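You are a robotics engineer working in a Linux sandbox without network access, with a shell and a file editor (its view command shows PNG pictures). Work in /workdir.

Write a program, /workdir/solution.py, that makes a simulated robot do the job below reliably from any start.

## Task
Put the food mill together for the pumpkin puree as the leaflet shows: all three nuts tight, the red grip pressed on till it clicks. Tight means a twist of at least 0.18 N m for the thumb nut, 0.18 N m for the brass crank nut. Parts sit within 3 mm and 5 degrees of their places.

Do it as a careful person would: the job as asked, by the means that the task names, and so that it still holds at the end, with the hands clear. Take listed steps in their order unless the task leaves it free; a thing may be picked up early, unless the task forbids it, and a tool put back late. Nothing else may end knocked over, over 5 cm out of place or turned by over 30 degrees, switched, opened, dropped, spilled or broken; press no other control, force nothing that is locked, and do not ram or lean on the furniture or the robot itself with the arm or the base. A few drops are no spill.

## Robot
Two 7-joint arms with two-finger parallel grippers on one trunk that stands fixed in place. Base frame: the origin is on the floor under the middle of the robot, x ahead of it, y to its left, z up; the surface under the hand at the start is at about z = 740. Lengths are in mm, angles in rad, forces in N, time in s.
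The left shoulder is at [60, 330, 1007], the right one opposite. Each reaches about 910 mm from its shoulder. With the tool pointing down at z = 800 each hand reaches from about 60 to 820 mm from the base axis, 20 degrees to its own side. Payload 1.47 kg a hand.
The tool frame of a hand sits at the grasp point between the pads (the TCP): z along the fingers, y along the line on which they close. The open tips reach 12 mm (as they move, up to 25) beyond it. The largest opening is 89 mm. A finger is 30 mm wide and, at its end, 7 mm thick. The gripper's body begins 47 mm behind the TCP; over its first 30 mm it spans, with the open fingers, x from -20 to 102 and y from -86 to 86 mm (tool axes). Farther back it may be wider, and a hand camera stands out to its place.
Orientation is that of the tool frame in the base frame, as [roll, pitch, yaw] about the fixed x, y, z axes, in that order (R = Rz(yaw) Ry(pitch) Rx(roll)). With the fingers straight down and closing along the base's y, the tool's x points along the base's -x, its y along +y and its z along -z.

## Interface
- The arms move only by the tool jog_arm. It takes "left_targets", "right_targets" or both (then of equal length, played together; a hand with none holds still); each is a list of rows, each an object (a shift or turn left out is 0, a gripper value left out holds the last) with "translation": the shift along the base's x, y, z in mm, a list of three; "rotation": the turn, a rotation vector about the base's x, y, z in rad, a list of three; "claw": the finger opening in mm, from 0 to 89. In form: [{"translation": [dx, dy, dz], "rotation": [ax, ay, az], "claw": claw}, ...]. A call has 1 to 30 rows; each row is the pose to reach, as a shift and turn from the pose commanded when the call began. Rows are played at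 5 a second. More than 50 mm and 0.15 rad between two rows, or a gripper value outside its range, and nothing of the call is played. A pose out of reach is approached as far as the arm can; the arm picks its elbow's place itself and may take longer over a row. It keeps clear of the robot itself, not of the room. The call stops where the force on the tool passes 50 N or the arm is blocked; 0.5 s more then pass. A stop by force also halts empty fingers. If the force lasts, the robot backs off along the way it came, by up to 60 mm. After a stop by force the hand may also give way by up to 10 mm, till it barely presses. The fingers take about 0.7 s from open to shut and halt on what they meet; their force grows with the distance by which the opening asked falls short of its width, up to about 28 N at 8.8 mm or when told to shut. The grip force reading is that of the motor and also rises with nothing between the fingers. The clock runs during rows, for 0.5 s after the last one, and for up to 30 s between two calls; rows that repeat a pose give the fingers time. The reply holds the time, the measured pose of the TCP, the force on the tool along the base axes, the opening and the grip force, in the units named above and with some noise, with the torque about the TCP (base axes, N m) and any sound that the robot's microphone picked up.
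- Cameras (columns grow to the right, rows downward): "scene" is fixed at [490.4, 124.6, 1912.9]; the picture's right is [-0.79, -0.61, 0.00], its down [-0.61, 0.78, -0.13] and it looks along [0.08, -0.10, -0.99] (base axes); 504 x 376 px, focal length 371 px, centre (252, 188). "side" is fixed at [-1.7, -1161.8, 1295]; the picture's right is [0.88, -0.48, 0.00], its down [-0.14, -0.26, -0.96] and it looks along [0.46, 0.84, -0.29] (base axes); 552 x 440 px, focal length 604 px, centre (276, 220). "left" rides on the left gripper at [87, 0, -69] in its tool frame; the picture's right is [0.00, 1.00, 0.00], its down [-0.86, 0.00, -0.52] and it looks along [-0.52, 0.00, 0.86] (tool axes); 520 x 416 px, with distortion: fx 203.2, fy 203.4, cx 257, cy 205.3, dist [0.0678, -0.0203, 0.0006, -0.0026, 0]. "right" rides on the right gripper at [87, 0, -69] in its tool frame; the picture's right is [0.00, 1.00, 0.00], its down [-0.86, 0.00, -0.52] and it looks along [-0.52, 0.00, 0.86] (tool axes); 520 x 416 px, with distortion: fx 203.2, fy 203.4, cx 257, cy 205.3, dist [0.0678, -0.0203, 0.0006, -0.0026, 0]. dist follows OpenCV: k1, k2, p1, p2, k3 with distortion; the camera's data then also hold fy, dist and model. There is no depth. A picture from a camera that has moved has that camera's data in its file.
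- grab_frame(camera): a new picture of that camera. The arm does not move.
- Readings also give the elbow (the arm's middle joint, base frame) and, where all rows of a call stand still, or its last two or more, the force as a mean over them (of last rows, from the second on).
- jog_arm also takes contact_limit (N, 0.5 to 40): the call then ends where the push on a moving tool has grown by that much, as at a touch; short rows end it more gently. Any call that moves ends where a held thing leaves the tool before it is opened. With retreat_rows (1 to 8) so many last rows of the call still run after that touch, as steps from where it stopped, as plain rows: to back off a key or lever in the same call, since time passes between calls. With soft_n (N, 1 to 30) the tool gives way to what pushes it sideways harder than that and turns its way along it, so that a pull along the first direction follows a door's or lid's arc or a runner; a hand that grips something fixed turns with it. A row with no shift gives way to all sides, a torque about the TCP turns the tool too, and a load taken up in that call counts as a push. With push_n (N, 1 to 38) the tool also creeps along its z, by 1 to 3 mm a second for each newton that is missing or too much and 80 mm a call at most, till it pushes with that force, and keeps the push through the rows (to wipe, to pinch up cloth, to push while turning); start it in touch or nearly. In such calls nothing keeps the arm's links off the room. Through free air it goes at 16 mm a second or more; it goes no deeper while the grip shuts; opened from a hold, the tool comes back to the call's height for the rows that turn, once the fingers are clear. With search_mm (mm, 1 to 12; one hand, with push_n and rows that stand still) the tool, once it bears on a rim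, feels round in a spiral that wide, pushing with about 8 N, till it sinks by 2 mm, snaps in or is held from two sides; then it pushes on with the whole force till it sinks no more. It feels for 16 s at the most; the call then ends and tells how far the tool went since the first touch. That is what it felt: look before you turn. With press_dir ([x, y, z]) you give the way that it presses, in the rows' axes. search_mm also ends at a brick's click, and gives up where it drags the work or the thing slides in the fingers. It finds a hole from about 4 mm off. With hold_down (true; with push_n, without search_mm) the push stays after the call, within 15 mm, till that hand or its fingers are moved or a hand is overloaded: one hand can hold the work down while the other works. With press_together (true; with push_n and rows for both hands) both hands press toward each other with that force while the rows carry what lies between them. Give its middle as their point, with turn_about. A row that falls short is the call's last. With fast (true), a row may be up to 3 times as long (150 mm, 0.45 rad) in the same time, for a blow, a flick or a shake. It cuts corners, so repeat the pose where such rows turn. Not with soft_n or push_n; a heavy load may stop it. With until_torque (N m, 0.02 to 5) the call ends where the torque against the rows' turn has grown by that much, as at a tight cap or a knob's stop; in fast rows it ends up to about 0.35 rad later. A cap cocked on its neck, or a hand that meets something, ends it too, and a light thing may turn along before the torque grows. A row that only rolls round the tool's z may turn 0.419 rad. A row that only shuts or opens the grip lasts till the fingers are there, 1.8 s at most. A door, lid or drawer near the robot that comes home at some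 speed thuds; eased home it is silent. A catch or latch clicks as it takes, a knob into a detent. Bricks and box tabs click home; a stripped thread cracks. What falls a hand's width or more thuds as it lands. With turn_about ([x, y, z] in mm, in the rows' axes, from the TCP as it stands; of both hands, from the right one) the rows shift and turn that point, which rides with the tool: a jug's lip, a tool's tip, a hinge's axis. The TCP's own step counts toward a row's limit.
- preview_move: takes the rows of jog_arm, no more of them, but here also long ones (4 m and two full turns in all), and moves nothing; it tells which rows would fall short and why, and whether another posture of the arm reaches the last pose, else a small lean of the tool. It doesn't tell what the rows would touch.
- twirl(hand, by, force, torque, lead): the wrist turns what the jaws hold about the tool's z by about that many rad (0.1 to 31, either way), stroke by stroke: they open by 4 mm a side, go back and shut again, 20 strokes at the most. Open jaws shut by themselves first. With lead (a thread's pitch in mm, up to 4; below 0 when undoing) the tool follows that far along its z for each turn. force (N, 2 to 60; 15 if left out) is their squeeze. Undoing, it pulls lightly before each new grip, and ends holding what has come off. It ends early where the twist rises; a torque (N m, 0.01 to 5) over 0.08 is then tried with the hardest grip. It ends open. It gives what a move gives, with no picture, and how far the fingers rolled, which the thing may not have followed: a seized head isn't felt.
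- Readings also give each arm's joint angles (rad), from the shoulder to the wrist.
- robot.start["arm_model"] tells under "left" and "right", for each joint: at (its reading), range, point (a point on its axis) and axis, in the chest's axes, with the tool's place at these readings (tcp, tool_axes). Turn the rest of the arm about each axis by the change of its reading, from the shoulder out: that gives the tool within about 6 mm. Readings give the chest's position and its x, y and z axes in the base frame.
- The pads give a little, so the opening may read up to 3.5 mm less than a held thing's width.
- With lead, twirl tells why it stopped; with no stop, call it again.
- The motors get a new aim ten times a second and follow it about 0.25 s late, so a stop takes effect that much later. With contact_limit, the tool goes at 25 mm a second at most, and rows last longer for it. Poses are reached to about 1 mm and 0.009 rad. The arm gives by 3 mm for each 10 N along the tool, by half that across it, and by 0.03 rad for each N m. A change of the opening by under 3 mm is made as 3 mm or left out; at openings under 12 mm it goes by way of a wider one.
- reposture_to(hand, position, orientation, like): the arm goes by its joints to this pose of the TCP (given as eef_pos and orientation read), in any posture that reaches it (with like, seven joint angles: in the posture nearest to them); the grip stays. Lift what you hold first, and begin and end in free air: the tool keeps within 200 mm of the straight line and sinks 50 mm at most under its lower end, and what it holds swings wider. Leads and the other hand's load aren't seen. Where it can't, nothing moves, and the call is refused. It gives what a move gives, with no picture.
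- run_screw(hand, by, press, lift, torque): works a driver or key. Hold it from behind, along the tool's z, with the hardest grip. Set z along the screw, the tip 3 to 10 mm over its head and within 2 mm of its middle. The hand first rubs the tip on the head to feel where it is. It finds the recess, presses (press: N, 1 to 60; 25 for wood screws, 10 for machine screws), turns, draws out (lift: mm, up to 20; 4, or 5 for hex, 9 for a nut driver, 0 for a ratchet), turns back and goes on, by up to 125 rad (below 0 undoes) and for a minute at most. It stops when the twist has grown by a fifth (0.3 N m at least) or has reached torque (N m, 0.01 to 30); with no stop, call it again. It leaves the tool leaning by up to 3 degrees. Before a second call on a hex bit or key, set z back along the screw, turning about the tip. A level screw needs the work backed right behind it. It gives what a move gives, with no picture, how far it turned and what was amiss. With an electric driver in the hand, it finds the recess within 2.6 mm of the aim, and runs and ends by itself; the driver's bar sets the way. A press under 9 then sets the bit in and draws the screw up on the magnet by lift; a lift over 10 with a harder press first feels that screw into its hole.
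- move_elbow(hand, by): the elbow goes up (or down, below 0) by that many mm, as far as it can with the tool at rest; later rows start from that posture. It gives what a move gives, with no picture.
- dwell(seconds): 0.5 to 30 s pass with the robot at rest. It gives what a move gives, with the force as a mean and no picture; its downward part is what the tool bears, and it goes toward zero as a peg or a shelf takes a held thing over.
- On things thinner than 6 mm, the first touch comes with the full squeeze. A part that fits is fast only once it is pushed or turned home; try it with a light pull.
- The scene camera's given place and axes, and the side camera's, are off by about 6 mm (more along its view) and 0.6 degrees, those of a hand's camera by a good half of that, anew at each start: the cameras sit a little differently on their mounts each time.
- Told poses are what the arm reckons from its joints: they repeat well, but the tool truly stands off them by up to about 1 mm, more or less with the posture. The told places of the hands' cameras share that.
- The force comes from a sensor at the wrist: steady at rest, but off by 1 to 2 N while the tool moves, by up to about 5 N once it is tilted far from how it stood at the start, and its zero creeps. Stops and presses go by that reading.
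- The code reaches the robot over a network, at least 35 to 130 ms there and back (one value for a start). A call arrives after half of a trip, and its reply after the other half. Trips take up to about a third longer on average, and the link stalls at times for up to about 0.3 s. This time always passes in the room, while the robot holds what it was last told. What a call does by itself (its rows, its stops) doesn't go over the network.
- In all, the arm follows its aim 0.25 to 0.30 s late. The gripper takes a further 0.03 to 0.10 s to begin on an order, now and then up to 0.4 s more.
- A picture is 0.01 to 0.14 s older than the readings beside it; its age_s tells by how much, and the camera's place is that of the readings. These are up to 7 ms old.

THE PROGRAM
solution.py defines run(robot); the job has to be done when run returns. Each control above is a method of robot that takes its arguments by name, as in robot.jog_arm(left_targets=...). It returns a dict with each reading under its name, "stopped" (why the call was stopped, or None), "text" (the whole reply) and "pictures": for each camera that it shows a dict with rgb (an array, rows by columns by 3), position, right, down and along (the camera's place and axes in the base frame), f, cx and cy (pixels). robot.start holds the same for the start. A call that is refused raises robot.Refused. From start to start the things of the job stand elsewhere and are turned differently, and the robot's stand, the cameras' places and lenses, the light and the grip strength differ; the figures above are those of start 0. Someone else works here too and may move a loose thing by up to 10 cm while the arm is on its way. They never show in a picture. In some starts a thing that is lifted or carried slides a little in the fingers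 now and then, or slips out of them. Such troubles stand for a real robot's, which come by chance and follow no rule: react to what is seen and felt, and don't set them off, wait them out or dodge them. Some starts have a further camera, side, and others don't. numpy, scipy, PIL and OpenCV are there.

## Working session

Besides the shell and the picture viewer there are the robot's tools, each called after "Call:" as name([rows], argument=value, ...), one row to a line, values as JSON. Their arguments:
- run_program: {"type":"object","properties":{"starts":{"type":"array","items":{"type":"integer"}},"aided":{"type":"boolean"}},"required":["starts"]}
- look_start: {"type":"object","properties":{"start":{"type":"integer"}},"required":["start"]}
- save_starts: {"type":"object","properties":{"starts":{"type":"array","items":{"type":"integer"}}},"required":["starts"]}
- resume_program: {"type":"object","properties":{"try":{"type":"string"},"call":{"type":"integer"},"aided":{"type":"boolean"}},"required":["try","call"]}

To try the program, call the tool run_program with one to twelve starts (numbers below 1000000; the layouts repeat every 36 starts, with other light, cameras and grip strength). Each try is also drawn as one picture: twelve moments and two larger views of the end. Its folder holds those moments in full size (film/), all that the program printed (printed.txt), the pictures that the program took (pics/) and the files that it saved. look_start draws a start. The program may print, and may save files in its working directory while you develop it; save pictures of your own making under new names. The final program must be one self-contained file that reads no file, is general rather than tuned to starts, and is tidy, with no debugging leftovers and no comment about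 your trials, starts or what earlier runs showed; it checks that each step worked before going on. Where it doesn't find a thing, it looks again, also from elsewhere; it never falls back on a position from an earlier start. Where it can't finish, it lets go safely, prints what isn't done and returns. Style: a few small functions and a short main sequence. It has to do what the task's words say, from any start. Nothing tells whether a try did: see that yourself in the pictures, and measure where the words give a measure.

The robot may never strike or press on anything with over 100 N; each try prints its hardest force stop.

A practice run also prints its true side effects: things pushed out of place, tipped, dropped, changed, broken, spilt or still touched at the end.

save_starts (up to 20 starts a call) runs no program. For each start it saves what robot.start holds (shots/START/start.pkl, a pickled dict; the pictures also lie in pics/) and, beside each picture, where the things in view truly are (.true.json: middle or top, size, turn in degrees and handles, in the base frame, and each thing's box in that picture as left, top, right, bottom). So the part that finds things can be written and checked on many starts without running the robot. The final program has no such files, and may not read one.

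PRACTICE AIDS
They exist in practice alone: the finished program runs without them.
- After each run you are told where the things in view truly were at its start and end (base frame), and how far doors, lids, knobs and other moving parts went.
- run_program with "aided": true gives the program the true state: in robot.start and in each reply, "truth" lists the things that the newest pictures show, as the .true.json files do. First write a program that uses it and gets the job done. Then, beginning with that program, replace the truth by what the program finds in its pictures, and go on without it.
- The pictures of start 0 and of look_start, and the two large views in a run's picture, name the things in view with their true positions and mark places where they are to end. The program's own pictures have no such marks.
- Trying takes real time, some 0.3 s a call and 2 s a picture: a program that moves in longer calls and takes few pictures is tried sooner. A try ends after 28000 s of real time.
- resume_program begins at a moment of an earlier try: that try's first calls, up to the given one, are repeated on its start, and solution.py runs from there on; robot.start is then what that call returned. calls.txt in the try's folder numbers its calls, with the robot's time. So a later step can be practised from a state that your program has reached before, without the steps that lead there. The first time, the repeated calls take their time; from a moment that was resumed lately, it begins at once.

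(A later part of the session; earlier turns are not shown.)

View /workdir/v/a.png

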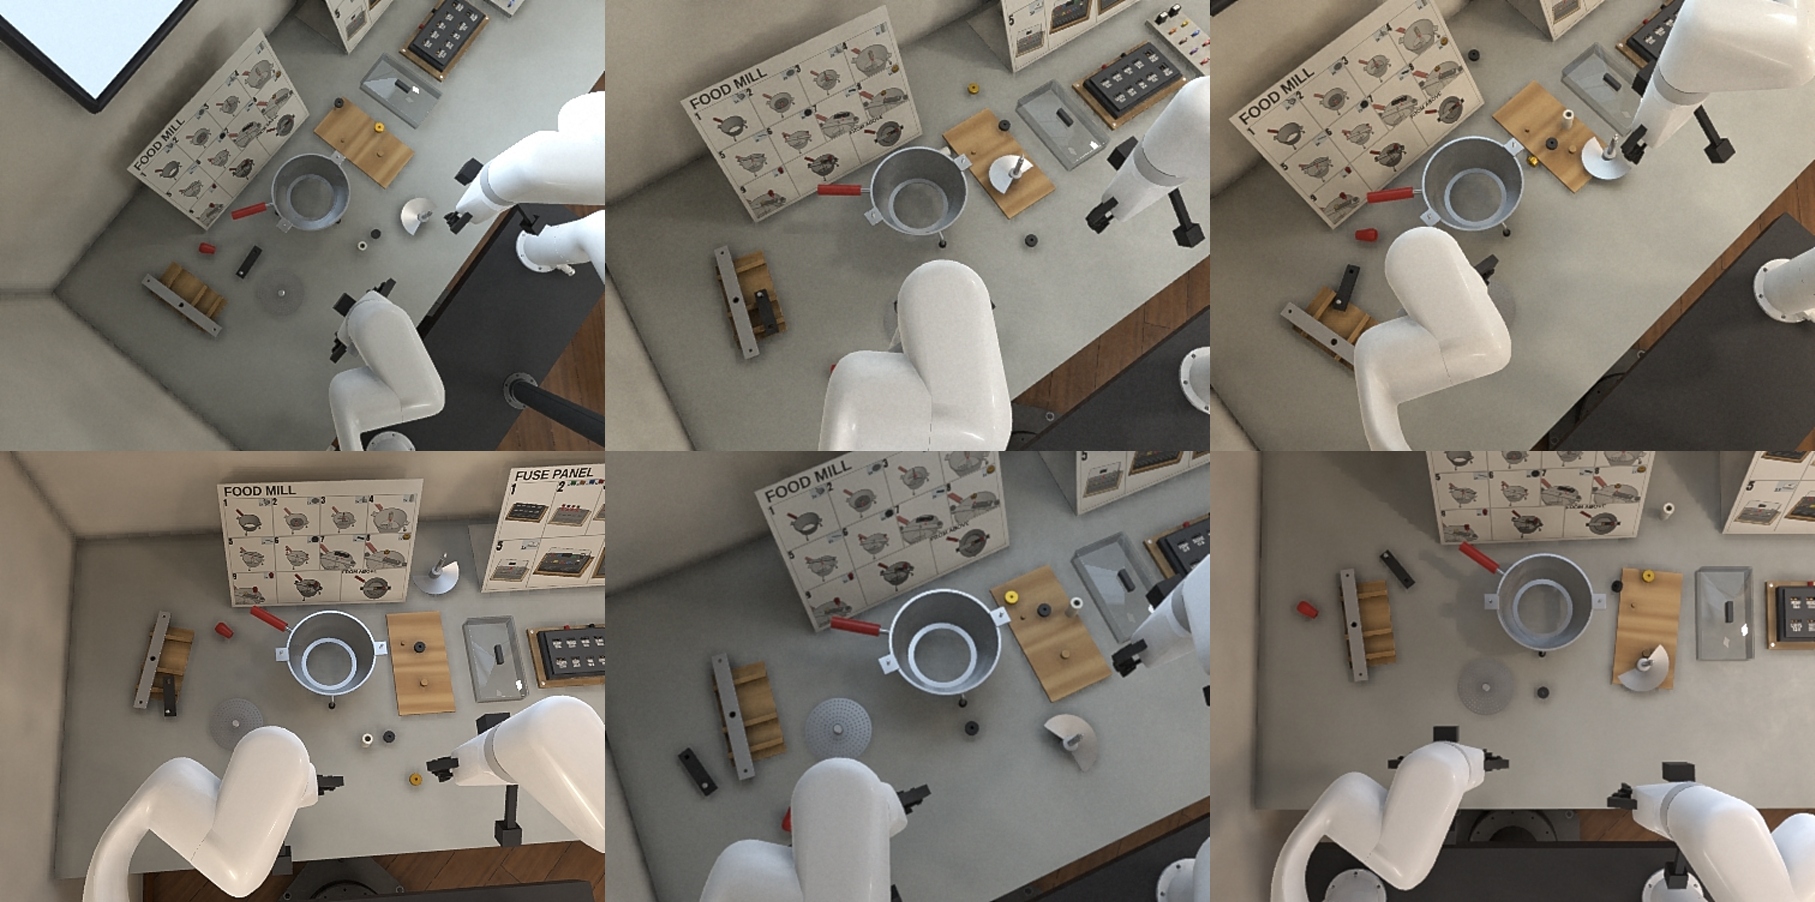

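```bash
cd /workdir; ls; ls src dev; wc -l src/*; cat build.sh
```

```text
__pycache__
build.sh
dev
pics
runs
shots
solution.py
src
src_old1
start0
v
dev:
cal1.pkl
cal10.pkl
cal14.pkl
cal19.pkl
cal30.pkl
cal32.pkl
cal34.pkl
cal35.pkl
cal4.pkl
cal5.pkl
cal7.pkl
cal9.pkl
ex0.py
ex1.py
fix36.pkl
fix36b.pkl
lib.py
m1.py
m2.py
m3.py
m4.py
p1.py
t1.py
t10.py
t11.py
t12.py
t13.py
t2.py
t3.py
t4.py
t5.py
t6.py
t7.py
t8.py
t9.py
tab.py
truth.py
up.py
vis0.py

src:
10_geometry.py
20_shapes.py
30_vision.py
35_search.py
40_arm.py
50_plan.py
60_look.py
70_steps.py
80_run.py
90_debug.py
   78 src/10_geometry.py
  183 src/20_shapes.py
  152 src/30_vision.py
  144 src/35_search.py
  167 src/40_arm.py
  160 src/50_plan.py
  147 src/60_look.py
  233 src/70_steps.py
   21 src/80_run.py
  141 src/90_debug.py
 1426 total
#!/bin/bash
cd /workdir
join() { first=1; for f in "$@"; do [ $first = 1 ] || printf '\n\n'; first=0; sed -e :a -e '/^\n*$/{$d;N;ba' -e '}' $f; done; }
if [ "$1" = clean ]; then join src/[1-8]*.py > solution.py; else join src/[1-9]*.py > solution.py; fi
python3 -m py_compile solution.py && wc -l solution.py; python3 -m pyflakes solution.py 2>/dev/null
```

```bash
cd /workdir; cat src/10_geometry.py src/20_shapes.py
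```

```text
"""Assembles the food mill with both arms, guided by the hand cameras and the wrist forces.

Lengths are in mm and angles in rad. A pose is a 4 x 4 matrix. A part's origin lies at its
bottom, with z along its bore; the bowl's x runs along its studs, away from its handle.
"""
from dataclasses import dataclass
from functools import lru_cache
from itertools import product

import cv2
import numpy as np
from numpy import arctan2, cos, hypot, pi, radians, sin
from numpy.linalg import inv, norm
from scipy.spatial.transform import Rotation

TABLE = 740.0
UP = np.array([0.0, 0.0, 1.0])
DOWN = np.diag([1.0, -1.0, -1.0, 1.0])


class Failed(Exception):
    """A step could not be done."""


# ---------------------------------------------------------------- geometry

def shift(x=0.0, y=0.0, z=0.0):
    pose = np.eye(4)
    pose[:3, 3] = x, y, z
    return pose


def turn(x=0.0, y=0.0, z=0.0):
    pose = np.eye(4)
    pose[:3, :3] = cv2.Rodrigues(np.array([x, y, z], float))[0]
    return pose


def rotation_vector(pose):
    return Rotation.from_matrix(pose[:3, :3]).as_rotvec()


def apply(pose, points):
    """Moves points by a pose, or by each of a stack of poses."""
    origin = pose[:3, 3] if pose.ndim == 2 else pose[:, None, :3, 3]
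    return np.asarray(points) @ pose[..., :3, :3].swapaxes(-1, -2) + origin


def unit(vectors):
    return vectors / (norm(vectors, axis=-1, keepdims=True) + 1e-9)


def heading(vector):
    return arctan2(vector[..., 1], vector[..., 0])


def wrap(angle):
    return (angle + pi) % (2 * pi) - pi


def around(count):
    return np.arange(count) * 2 * pi / count


def spread(low, high, step):
    return np.linspace(low, high, 2 + int(abs(high - low) / step))


def tilt(pose):
    return np.arccos(np.clip(pose[..., 2, 2], -1, 1))


def twist(pose):
    """The heading of its x once it is set upright by the shortest way."""
    x, z = pose[..., :3, 0], pose[..., :3, 2]
    return heading(x - z * x[..., 2:] / (1 + z[..., 2:] + 1e-9))


# ---------------------------------------------------------------- shapes

def line(*corners):
    """Points along a polyline, each with its direction: rows of six numbers."""
    rows = []
    for a, b in zip(np.array(corners, float), np.array(corners[1:], float)):
        count = int(np.clip(norm(b - a) / 2.5, 1, 12 + norm(b - a) / 12))
        steps = (np.arange(count)[:, None] + 0.5) / count
        rows.append(np.hstack([a + steps * (b - a), np.tile(unit(b - a), (count, 1))]))
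    return np.vstack(rows)


def moved(pose, edges):
    return np.hstack([apply(pose, edges[:, :3]), edges[:, 3:] @ pose[:3, :3].T])


class Round:
    """A body of revolution about z (or a hole of that form), with sharp edges at the given rims."""

    def __init__(self, z, r, at=np.eye(4), hole=False, rims=(0, -1)):
        self.z, self.r = np.array(z, float), np.broadcast_to(r, len(z))
        self.at, self.back, self.hole = at, inv(at), hole
        self.rims = np.zeros((0, 6))
        for z, r in zip(self.z[list(rims)], self.r[list(rims)]):
            a = around(int(12 * np.sqrt(r / 2.5)))
            self.rims = np.r_[self.rims, np.c_[r * cos(a), r * sin(a), z + 0 * a, -sin(a), cos(a), 0 * a]]

    def edges(self, eye):
        rows, eye = [self.rims], apply(self.back, eye)
        for i in range(0 if self.hole else len(self.z) - 1):
            z, r = self.z[i:i + 2], self.r[i:i + 2]
            graze = (r[0] + (r[1] - r[0]) / (z[1] - z[0]) * (eye[2] - z[0])) / (hypot(*eye[:2]) + 1e-9)
            if abs(graze) < 1:
                sides = heading(eye) + np.arccos(graze) * np.array([-1, 1])
                rows += [line(*np.c_[r * cos(a), r * sin(a), z]) for a in sides]
        return moved(self.at, np.vstack(rows))

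    def skin(self, step):
        rings = [(z, np.interp(z, self.z, self.r)) for z in spread(self.z[0], self.z[-1], step)]
        rings += [(self.z[-1], r) for r in np.arange(0, self.r[-1], step) if self.r[-1] < 70]
        return apply(self.at, [(r * cos(a), r * sin(a), z) for z, r in rings for a in spread(0, 2 * pi, step / (r + 2))])

    def contains(self, points, margin):
        x, y, z = apply(self.back, points).T
        return ((z > self.z[0] - margin) & (z < self.z[-1] + margin)
                & (x * x + y * y < (np.interp(z, self.z, self.r) + margin) ** 2))


class Block:
    """A box (or a hole of that form)."""

    def __init__(self, x, y, z, at=np.eye(4), hole=False):
        self.low, self.high = np.sort([x, y, z]).T
        self.at, self.back, self.hole = at, inv(at), hole
        self.corners = apply(at, list(product(x, y, z)))
        self.rims = np.vstack([line(self.corners[i], self.corners[i + step])
                               for step in (1, 2, 4) for i in range(8) if not i & step])

    def edges(self, eye):
        return self.rims

    def skin(self, step):
        points = np.array(list(product(*(spread(*ends, step) for ends in zip(self.low, self.high)))))
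        return apply(self.at, points[((points == self.low) | (points == self.high)).any(1)])

    def contains(self, points, margin):
        points = apply(self.back, points)
        x, y, z = np.moveaxis(np.maximum(self.low - points, points - self.high), -1, 0)
        return np.maximum(np.maximum(x, y), z) < margin


class Wire:
    """The edge of a thin sheet."""
    hole = False

    def __init__(self, *corners):
        self.rims = line(*corners)

    def edges(self, eye):
        return self.rims

    def skin(self, step):
        return self.rims[:, :3]

    def contains(self, points, margin):
        return np.zeros(len(points), bool)


def bore(z, r, x=0):
    return Round(z, r, shift(x), hole=True)


@dataclass(eq=False)
class Thing:
    name: str
    shape: list
    middle: tuple           # a point on its axis, about where its bulk is
    paint: str = None       # a colour that tells it from the rest
    yaws: tuple = (0,)      # the turns about its z that are told apart in a search
    tips: tuple = (0,)      # how far from upright it may come to rest, in degrees
    pose: np.ndarray = None
    mounted: bool = False

    def __post_init__(self):
        self.points = np.vstack([piece.skin(4) for piece in self.shape if not piece.hole])
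        self.radius = norm(self.points - self.middle, axis=1).max()
        self.box = Block(*np.c_[self.points.min(0), self.points.max(0)])

    @property
    def place(self):
        return apply(self.pose, self.middle)

    def hides(self, points, eye):
        """Which points it hides from eye, all in its own frame."""
        start = np.maximum(norm(points - self.middle, axis=1) - self.radius, 0)
        steps = start[:, None] + np.r_[0.8, 1.3, 2, 3, 4.5, np.arange(6, min(2 * self.radius, 240), 3)]
        rays = points[:, None] + unit(eye - points)[:, None] * steps[..., None]
        hit = self.box.contains(rays, 0)
        rays, inside = rays[hit], np.zeros(hit.sum(), bool)
        for piece in self.shape:
            inside = inside & ~piece.contains(rays, 0.2) if piece.hole else inside | piece.contains(rays, -0.2)
        hit[hit] = inside
        return hit.any(1)

    def outline(self, pose, eye):
        """The edges that show from eye when it is at pose, in its own frame."""
        eye = apply(inv(pose), eye)
        edges = np.vstack([piece.edges(eye) for piece in self.shape])
        return edges[~self.hides(edges[:, :3], eye)]


def nut(name, paint):
    return Thing(name, [Round((0, 5), 6, rims=(0,)), Round((5, 15), 12.6), bore((0, 15), 2.8)],
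                 (0, 0, 9), paint, tips=(0, 45, 90))


HANDLE = turn(z=radians(145)) @ shift(z=99) @ turn(y=pi / 2)
BLADE = [(55 * cos(a), 55 * sin(a), 1.6 + 7.2 * a) for a in np.linspace(0, radians(206), 40)]
STUD, PIN = 106, 66
BOWL = Thing('bowl', [
    Round((29, 109.2), (65, 95.8), rims=(1,)), bore((33, 109.2), (62, 91.5)),
    Round((28, 33), 52.5, hole=True, rims=(1,)),
    Round((92, 115), 3.5, HANDLE, rims=()), Round((115, 200), 10.5, HANDLE),
    *[Block((91 * s, 118.7 * s), (-15, 15), (110, 113)) for s in (-1, 1)],
    *[Round((113, 131.5), 2.5, shift(STUD * s), rims=(1,)) for s in (-1, 1)],
    *[Round((0, 9), 6, turn(z=a) @ shift(96), rims=(1,)) for a in around(3) - pi / 2],
    *[Round((0, 50), 3.5, turn(z=a) @ shift(97, 0, 7) @ turn(y=-0.5), rims=()) for a in around(3) - pi / 2],
], (0, 0, 80), yaws=around(72))
DISC = Thing('sieve disc', [Round((0, 3.3), 60.5, rims=(1,)), Round((3.3, 21), 9, rims=(1,))], (0, 0, 5))
PADDLE = Thing('paddle', [
    Round((0, 29.7), 13.3, rims=(1,)), Round((29.7, 87.5), 5.8), Block((-3.7, 3.7), (-3.7, 3.7), (87.5, 97.8)),
    Round((97.8, 108), 3, rims=(1,)), Wire(BLADE[0] * np.array([0.25, 0.25, 1]), *BLADE, BLADE[-1] * np.array([0.25, 0.25, 1])),
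], (0, 0, 25), yaws=around(12), tips=(0, 15))
SLEEVE = Thing('sleeve', [Round((0, 47), 11), bore((0, 47), 6.2)], (0, 0, 23.5), 'white', tips=(0, 90))
BAR = Thing('cross bar', [Block((-119, 119), (-14, 14), (0, 6)), bore((0, 6), 6.3),
                          bore((0, 6), 3.5, -STUD), bore((0, 6), 3.5, STUD)], (0, 0, 3), yaws=around(72) / 2)
CRANK = Thing('crank', [Block((-12.5, 78.5), (-12, 12), (0, 10)), Round((10, 25), 4, shift(PIN)),
                        Block((-3.85, 3.85), (-3.85, 3.85), (0, 10), hole=True)], (33, 0, 5), 'black', around(48))
GRIP = Thing('red grip', [Round((0, 14, 33, 42), (8.8, 10.7, 13.8, 10.5)), bore((0, 20), 4)], (0, 0, 24), 'red', tips=(0, 82))
THUMB_NUTS = nut('first thumb nut', 'black'), nut('second thumb nut', 'black')
BRASS_NUT = nut('brass nut', 'brass')
LEAFLETS = [Thing('leaflet', [Block((0, 3), (-210, 210), (0, 306), turn(y=radians(30)))], (0, 0, 0),
                  yaws=radians(np.arange(-12, 13, 1.5))) for _ in range(2)]
PARTS = DISC, PADDLE, BAR, CRANK, GRIP, BRASS_NUT, *THUMB_NUTS, SLEEVE
THINGS = BOWL, *LEAFLETS, *PARTS


def fingertip(gap):
    """How far the fingers reach beyond the tool's origin."""
    return 55 * cos(np.arcsin((gap - 18.4) / 110)) - 30.2


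@lru_cache
def hand_shape(gap):
    """Boxes round the two fingers, then round their links, the body, the camera and the wrist."""
    tip, half = fingertip(gap), gap / 2
    return [*[Block((-15, 15), (s * half, s * (half + 8)), (tip - 25, tip)) for s in (-1, 1)],
            *[Block((-15, 15), (s * half, s * (half + 16)), (tip - 60, tip - 25)) for s in (-1, 1)],
            *[Block((-18, 18), (s * half, s * (half + 40)), (tip - 90, tip - 55)) for s in (-1, 1)],
            Block((-20, 20), (-55, 55), (-77, -47)), Block((20, 104), (-18, 18), (-140, -47)),
            Block((-40, 40), (-55, 55), (-150, -77)), Block((-60, 45), (-42, 42), (-290, -100))]
```

```bash
cd /workdir; cat src/30_vision.py src/35_search.py
```

```text
# ---------------------------------------------------------------- pictures

class View:
    """A picture from a hand camera."""

    def __init__(self, picture, arm):
        self.lens, self.arm, self.tool = picture, arm, arm.pose
        self.told = shift(*picture['position'])
        self.told[:3, :3] = Rotation.from_matrix(np.c_[picture['right'], picture['down'], picture['along']]).as_matrix()
        self.image = cv2.GaussianBlur(picture['rgb'].astype(np.float32), (0, 0), 0.7)
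        self.clear = np.zeros(self.image.shape[:2], np.uint8)
        self.clear[3:int(0.82 * len(self.clear)), 3:-3] = 1
        for block in hand_shape(arm.gap)[:6]:
            corners = self.project(apply(self.tool, block.corners)).astype(np.int32)
            cv2.fillConvexPoly(self.clear, cv2.convexHull(corners), 0)
        self.clear = cv2.erode(self.clear, np.ones((5, 5)))
        self.paints = paints(self.image, self.clear)

    @property
    def camera(self):
        return self.told @ self.arm.camera_error

    @property
    def eye(self):
        return self.camera[:3, 3]

    def project(self, points):
        x, y, z = np.moveaxis(apply(inv(self.camera), points), -1, 0)
        x, y = x / np.maximum(z, 1), y / np.maximum(z, 1)
        k1, k2, p1, p2 = self.lens.get('dist', (0, 0, 0, 0))[:4]
        r = np.minimum(x * x + y * y, 3)
        radial = 1 + k1 * r + k2 * r * r
        u = x * radial + 2 * p1 * x * y + p2 * (r + 2 * x * x)
        v = y * radial + 2 * p2 * x * y + p1 * (r + 2 * y * y)
        return np.stack([u * self.lens['f'] + self.lens['cx'],
                         v * self.lens.get('fy', self.lens['f']) + self.lens['cy']], -1)

    def blank(self, mask, thing):
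        """Clears the pixels of mask that the thing covers."""
        for piece in thing.shape:
            points = apply(thing.pose, piece.edges(apply(inv(thing.pose), self.eye))[:, :3])
            points = points[unit(points - self.eye) @ self.camera[:3, 2] > 0.4]
            if len(points):
                cv2.fillConvexPoly(mask, cv2.convexHull(self.project(points).round().astype(np.int32)), 0)

    def sees(self, points, others):
        """Which points lie in the picture, behind neither the fingers nor other things."""
        seen = sample(self.clear, self.project(points)[None], cv2.INTER_NEAREST)[0] > 0
        for thing in others:
            toward = thing.place - self.eye
            near = seen & (norm(np.cross(unit(points - self.eye), toward), axis=1) < thing.radius)
            if near.any():
                back = inv(thing.pose)
                seen[near] = ~thing.hides(apply(back, points[near]), apply(back, self.eye))
        return seen


def sample(image, pixels, method=cv2.INTER_LINEAR):
    return cv2.remap(image, pixels.astype(np.float32), None, method)


def paints(image, clear):
    """How black, white, red and brass each pixel looks, from 0 to 1."""
    def ramp(value, low, high):
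        return np.clip((value - low) / (high - low), 0, 1)
    white = np.median(image[clear > 0], axis=0)
    r, g, b = np.moveaxis(image * white.mean() / white + 4, -1, 0)
    light = np.maximum(r, g)
    ground = cv2.morphologyEx(cv2.medianBlur(light, 5), cv2.MORPH_CLOSE, np.ones((45, 45)))
    shade = cv2.morphologyEx(cv2.medianBlur(np.minimum(light, 255).astype(np.uint8), 15), cv2.MORPH_OPEN, np.ones((35, 35)))
    grey = ramp(r / b, 1.7, 1.3)
    return {'black': ramp(light / ground, 0.65, 0.45) * grey,
            'white': ramp(light / np.maximum(shade, 1.08 * white.mean()), 1.1, 1.3) * grey,
            'red': ramp(r / g, 1.7, 2.3),
            'brass': ramp(g / b, 1.9, 2.6)}


def edge_offsets(view, edges, reach):
    """For each model edge point: its pixel, its normal, and the offset and quality of the edge seen there."""
    pixels = view.project(edges[:, :3])
    along = unit(view.project(edges[:, :3] + 0.1 * edges[:, 3:]) - pixels)
    normal = along[:, ::-1] * (-1, 1)
    steps = np.arange(-reach - 1, reach + 1.1, 0.5)
    across = pixels[:, None] + normal[:, None] * steps[:, None]
    left, mid, right = (sample(view.image, across + side * along[:, None], cv2.INTER_CUBIC) for side in (-1, 0, 1))
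    profile = (left + mid + right) / 3
    level = profile.mean((1, 2))[:, None] + 15
    slope = norm(profile[:, 2:] - profile[:, :-2], axis=2) / level
    skew = norm(right - left, axis=2)[:, 1:-1] / 2 / level
    quality = np.clip((slope ** 2 - 2 * skew ** 2) / (slope ** 2 + 0.06 ** 2), 0, 1)[:, 1:-1]
    peaks = (slope[:, 1:-1] >= slope[:, :-2]) & (slope[:, 1:-1] > slope[:, 2:])
    merit = peaks * quality * slope[:, 1:-1] ** 0.3 * np.exp(-(steps[2:-2] / reach) ** 2)
    rows, best = np.arange(len(edges)), merit.argmax(1)
    a, b, c = (slope[rows, best + k] for k in range(3))
    offset = steps[best + 2] + 0.25 * np.clip((a - c) / np.minimum(a - 2 * b + c, -1e-6), -1, 1)
    return pixels, normal, offset, (peaks * quality)[rows, best]


def shown_edges(thing, pose, view, others):
    edges = thing.outline(pose, view.eye)
    return edges[view.sees(apply(pose, edges[:, :3]), others)]


def match(thing, pose, views, others=()):
    """The share of the thing's edges, at this pose, that the views bear out; and how many points that rests on."""
    found = [np.zeros(0)]
    for view in views:
        edges = shown_edges(thing, pose, view, others)
        if len(edges):
            _, _, offset, quality = edge_offsets(view, moved(pose, edges), 2)
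            found.append(quality * np.exp(-(offset / 1.1) ** 2))
    found = np.concatenate(found)
    return found.sum() / (len(found) + 10), len(found)


def fit(thing, pose, views, others=(), slack=(20, 20, 20, 1, 1, 1), axes=np.eye(3),
        reaches=(5, 4, 3, 2, 2, 1.5), calibrate=None):
    """Moves a pose till the thing's edges lie on those in the views.

    slack is how far it may shift along and turn about the axes. The camera of the arm
    named by calibrate is corrected along with it.
    """
    stiffness = np.diag(1 / np.r_[slack, [4, 4, 4, 0.01, 0.01, 0.01] if calibrate else []] ** 2)
    total = np.zeros(len(stiffness))
    for step, reach in enumerate(reaches):
        if step % 2 == 0:
            shown = [shown_edges(thing, pose, view, others) for view in views]
        middle = apply(pose, thing.middle)
        matrix, pull = stiffness.copy(), -stiffness @ total
        for view, edges in zip(views, shown):
            if len(edges) == 0:
                continue
            edges = moved(pose, edges)
            points = edges[:, :3]
            pixels, normal, offset, quality = edge_offsets(view, edges, reach)
            weight = quality * np.maximum(1 - (offset / reach) ** 2, 0) ** 2
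            slope = ((view.project(points + 0.01 * np.eye(3)[:, None]) - pixels) * normal).sum(2).T * 100
            columns = [slope @ axes, np.cross(points - middle, slope) @ axes]
            if calibrate:
                own = -view.camera[:3, :3] * (view.arm is calibrate)
                columns += [slope @ own, np.cross(points - view.eye, slope) @ own]
            jacobian = np.hstack(columns)
            matrix += jacobian.T @ (jacobian * weight[:, None])
            pull += jacobian.T @ (weight * offset)
        change = np.linalg.solve(matrix, pull)
        total += change
        pose = shift(*middle + axes @ change[:3]) @ turn(*axes @ change[3:6]) @ shift(*-middle) @ pose
        if calibrate:
            calibrate.camera_error = calibrate.camera_error @ shift(*change[6:9]) @ turn(*change[9:])
    return pose


# ---------------------------------------------------------------- finding things

CELL, LAYER = 3.0, 6.0
TABLE_AREA = (300, -540), (980, 640)
LEAFLET_AREA = (680, -800), (960, 300)


class Sweep:
    """The views laid onto level planes, where they agree on the edges that lie at that height."""

    def __init__(self, views, area, others=()):
        self.views, self.layers = views, {}
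        self.x, self.y = np.meshgrid(*(np.arange(low, high, CELL) for low, high in zip(*area)), indexing='ij')
        self.clear = [view.clear.copy() for view in views]
        for (view, clear), thing in product(zip(views, self.clear), others):
            view.blank(clear, thing)

    def layer(self, index):
        """Maps of the edges in each of eight directions, and of the paints, so many layers over the table."""
        if index not in self.layers:
            points = np.dstack([self.x, self.y, 0 * self.x + TABLE + index * LAYER])
            edges, paint, total = 0, {}, 0.15
            for view, clear in zip(self.views, self.clear):
                pixels = view.project(points).astype(np.float32)
                weight = sample(clear, pixels, cv2.INTER_NEAREST) * (300 / norm(points - view.eye, axis=2)) ** 3
                image = sample(view.image, pixels)
                level = cv2.blur(image.mean(2), (5, 5)) + 15
                square = ((np.gradient(image, axis=0) + 1j * np.gradient(image, axis=1)) ** 2).sum(2) / level ** 2
                edges = edges - weight * square / (abs(square) + 0.12 ** 2)
                paint = {k: paint.get(k, 0) + weight * sample(v, pixels) for k, v in view.paints.items()}
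                total = total + weight
            edges = [(edges / total * np.exp(-1j * a)).real.astype(np.float32) for a in around(8)]
            self.layers[index] = ([np.pad(e, 80) for e in edges], {k: v / total for k, v in paint.items()})
        return self.layers[index]

    def response(self, thing, pose):
        """How well the thing, at this pose about the origin, fits when moved over each cell."""
        edges = moved(pose, thing.outline(pose, (TABLE + 350) * UP))
        edges = edges[(abs(edges[:, 5]) < 0.9) & (edges[:, 2] < TABLE + 135)]
        edges = edges[::len(edges) // 100 + 1]
        rows, columns = self.x.shape
        total = np.zeros_like(self.x, np.float32)
        for x, y, z, dx, dy, _ in edges:
            i, j = 80 + round(x / CELL), 80 + round(y / CELL)
            maps = self.layer(round((z - TABLE) / LAYER))[0]
            total += maps[round(arctan2(dy, dx) * 8 / pi) % 8][i:i + rows, j:j + columns]
        total /= len(edges)
        if thing.paint:
            paint = self.layer(round((np.percentile(edges[:, 2], 70) - TABLE) / LAYER))[1][thing.paint]
            total = (total + 0.3) * np.minimum(2 * cv2.blur(paint, (5, 5)), 1)
        return total

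    def clutter(self, points, floor):
        """For each set of points, how strongly the edges of things that rise over the floor show under it."""
        first = int((floor - TABLE) / LAYER + 1.4)
        strength = np.max([self.layer(first + k)[0] for k in range(3)], (0, 1))
        cells = (points[..., :2] - (self.x[0, 0], self.y[0, 0])) / CELL + 80.5
        i, j = np.moveaxis(np.clip(cells, 0, np.array(strength.shape) - 1).astype(int), -1, 0)
        return np.sqrt((strength[i, j] ** 4).mean(-1))

    def guesses(self, thing, tip, count, others, wrong):
        """The likeliest poses of the thing at this tip, at different places that other things leave free."""
        rises = (0, 7, 14) if thing in PARTS else (0,)
        poses = [shift(z=rise) @ rest(thing, attitude) for attitude in attitudes(thing, [tip]) for rise in rises]
        best, which = np.zeros_like(self.x), np.zeros(self.x.shape, int)
        for index, pose in enumerate(poses):
            response = self.response(thing, pose)
            which[response > best] = index
            best = np.maximum(best, response)
        for x, y, _ in wrong:
            best[hypot(self.x - x, self.y - y) < 25] = 0
        while count and best.max() > 0.05:
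            cell = np.unravel_index(best.argmax(), best.shape)
            best[hypot(self.x - self.x[cell], self.y - self.y[cell]) < 15] = 0
            pose = shift(self.x[cell], self.y[cell]) @ poses[which[cell]]
            if not taken(thing, pose, others):
                count -= 1
                yield pose


def taken(thing, pose, others):
    """Whether the thing at this pose would be where one of the others is."""
    middle = apply(pose, thing.middle)
    return any(norm(middle - other.place) < 300 if thing in LEAFLETS and other in LEAFLETS
               else any(piece.contains(apply(inv(other.pose), [middle]), 8)[0] for piece in other.shape)
               for other in others)


def rest(thing, attitude):
    """The thing in this attitude on the table, with its middle over the origin."""
    pose = attitude @ shift(*-np.array(thing.middle))
    return shift(z=TABLE - apply(pose, thing.points)[:, 2].min()) @ pose


def attitudes(thing, tips):
    for tip, yaw in product(radians(tips), thing.yaws):
        for toward in around(int(max(1, np.sqrt(abs(sin(tip))) * (6 + thing.radius / 4 + 4 * abs(sin(tip)))))):
            yield turn(z=toward) @ turn(y=tip) @ turn(z=yaw - toward)


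def best_views(thing, pose, views, others, count=4):
    """The views that show most of the thing, from nearest."""
    points = apply(pose, thing.points[::len(thing.points) // 40 + 1])
    worth = [view.sees(points, others).mean() ** 2 / norm(view.eye - points.mean(0)) for view in views]
    return [views[i] for i in np.argsort(worth)[::-1][:count] if worth[i] > 0.3 * max(worth)]


def paint_contrast(thing, pose, view):
    """How much more of the thing's paint shows within its outline than just round it."""
    area = np.zeros_like(view.clear)
    cv2.fillConvexPoly(area, cv2.convexHull(view.project(apply(pose, thing.points)).round().astype(np.int32)), 1)
    ring = cv2.dilate(area, np.ones((11, 11))) - cv2.dilate(area, np.ones((5, 5)))
    within, outside = (cv2.mean(view.paints[thing.paint], mask * view.clear)[0] for mask in (area, ring))
    return within - 1.6 * outside


def score(thing, pose, views, others):
    """From 0 to 1, how sure the views make it that the thing lies at this pose."""
    lowest = apply(pose, thing.points)[:, 2].min() - TABLE
    if not views or not -6 < lowest < 25 or taken(thing, pose, others):
        return 0
    share = match(thing, pose, views, others)[0]
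    if thing.paint:
        contrast = np.mean([paint_contrast(thing, pose, view) for view in views])
        share *= np.clip(contrast / (0.12 if thing.paint == 'white' else 0.5), 0, 1)
    return share


def find(thing, sweep, others, count=6, slack=(20, 20, 6, 0.4, 0.4, 0.4), wrong=()):
    """The best score that any pose of the thing gets in the sweep's views, and that pose."""
    def refine(pose):
        views = best_views(thing, pose, sweep.views, others)
        pose = fit(thing, pose, views, others, slack)
        return score(thing, pose, views, others), pose

    guesses = [pose for tip in thing.tips for pose in sweep.guesses(thing, tip, count, others, wrong)]
    best = max(map(refine, guesses), key=lambda found: found[0], default=(0, None))
    if best[0] > 0.1 and thing.radius < 30:
        centre = shift(*apply(best[1], thing.middle))
        others_tried = [centre @ attitude @ shift(*-np.array(thing.middle)) for attitude in attitudes(thing, thing.tips)]
        best = max(best, *map(refine, others_tried), key=lambda found: found[0])
    return best
```

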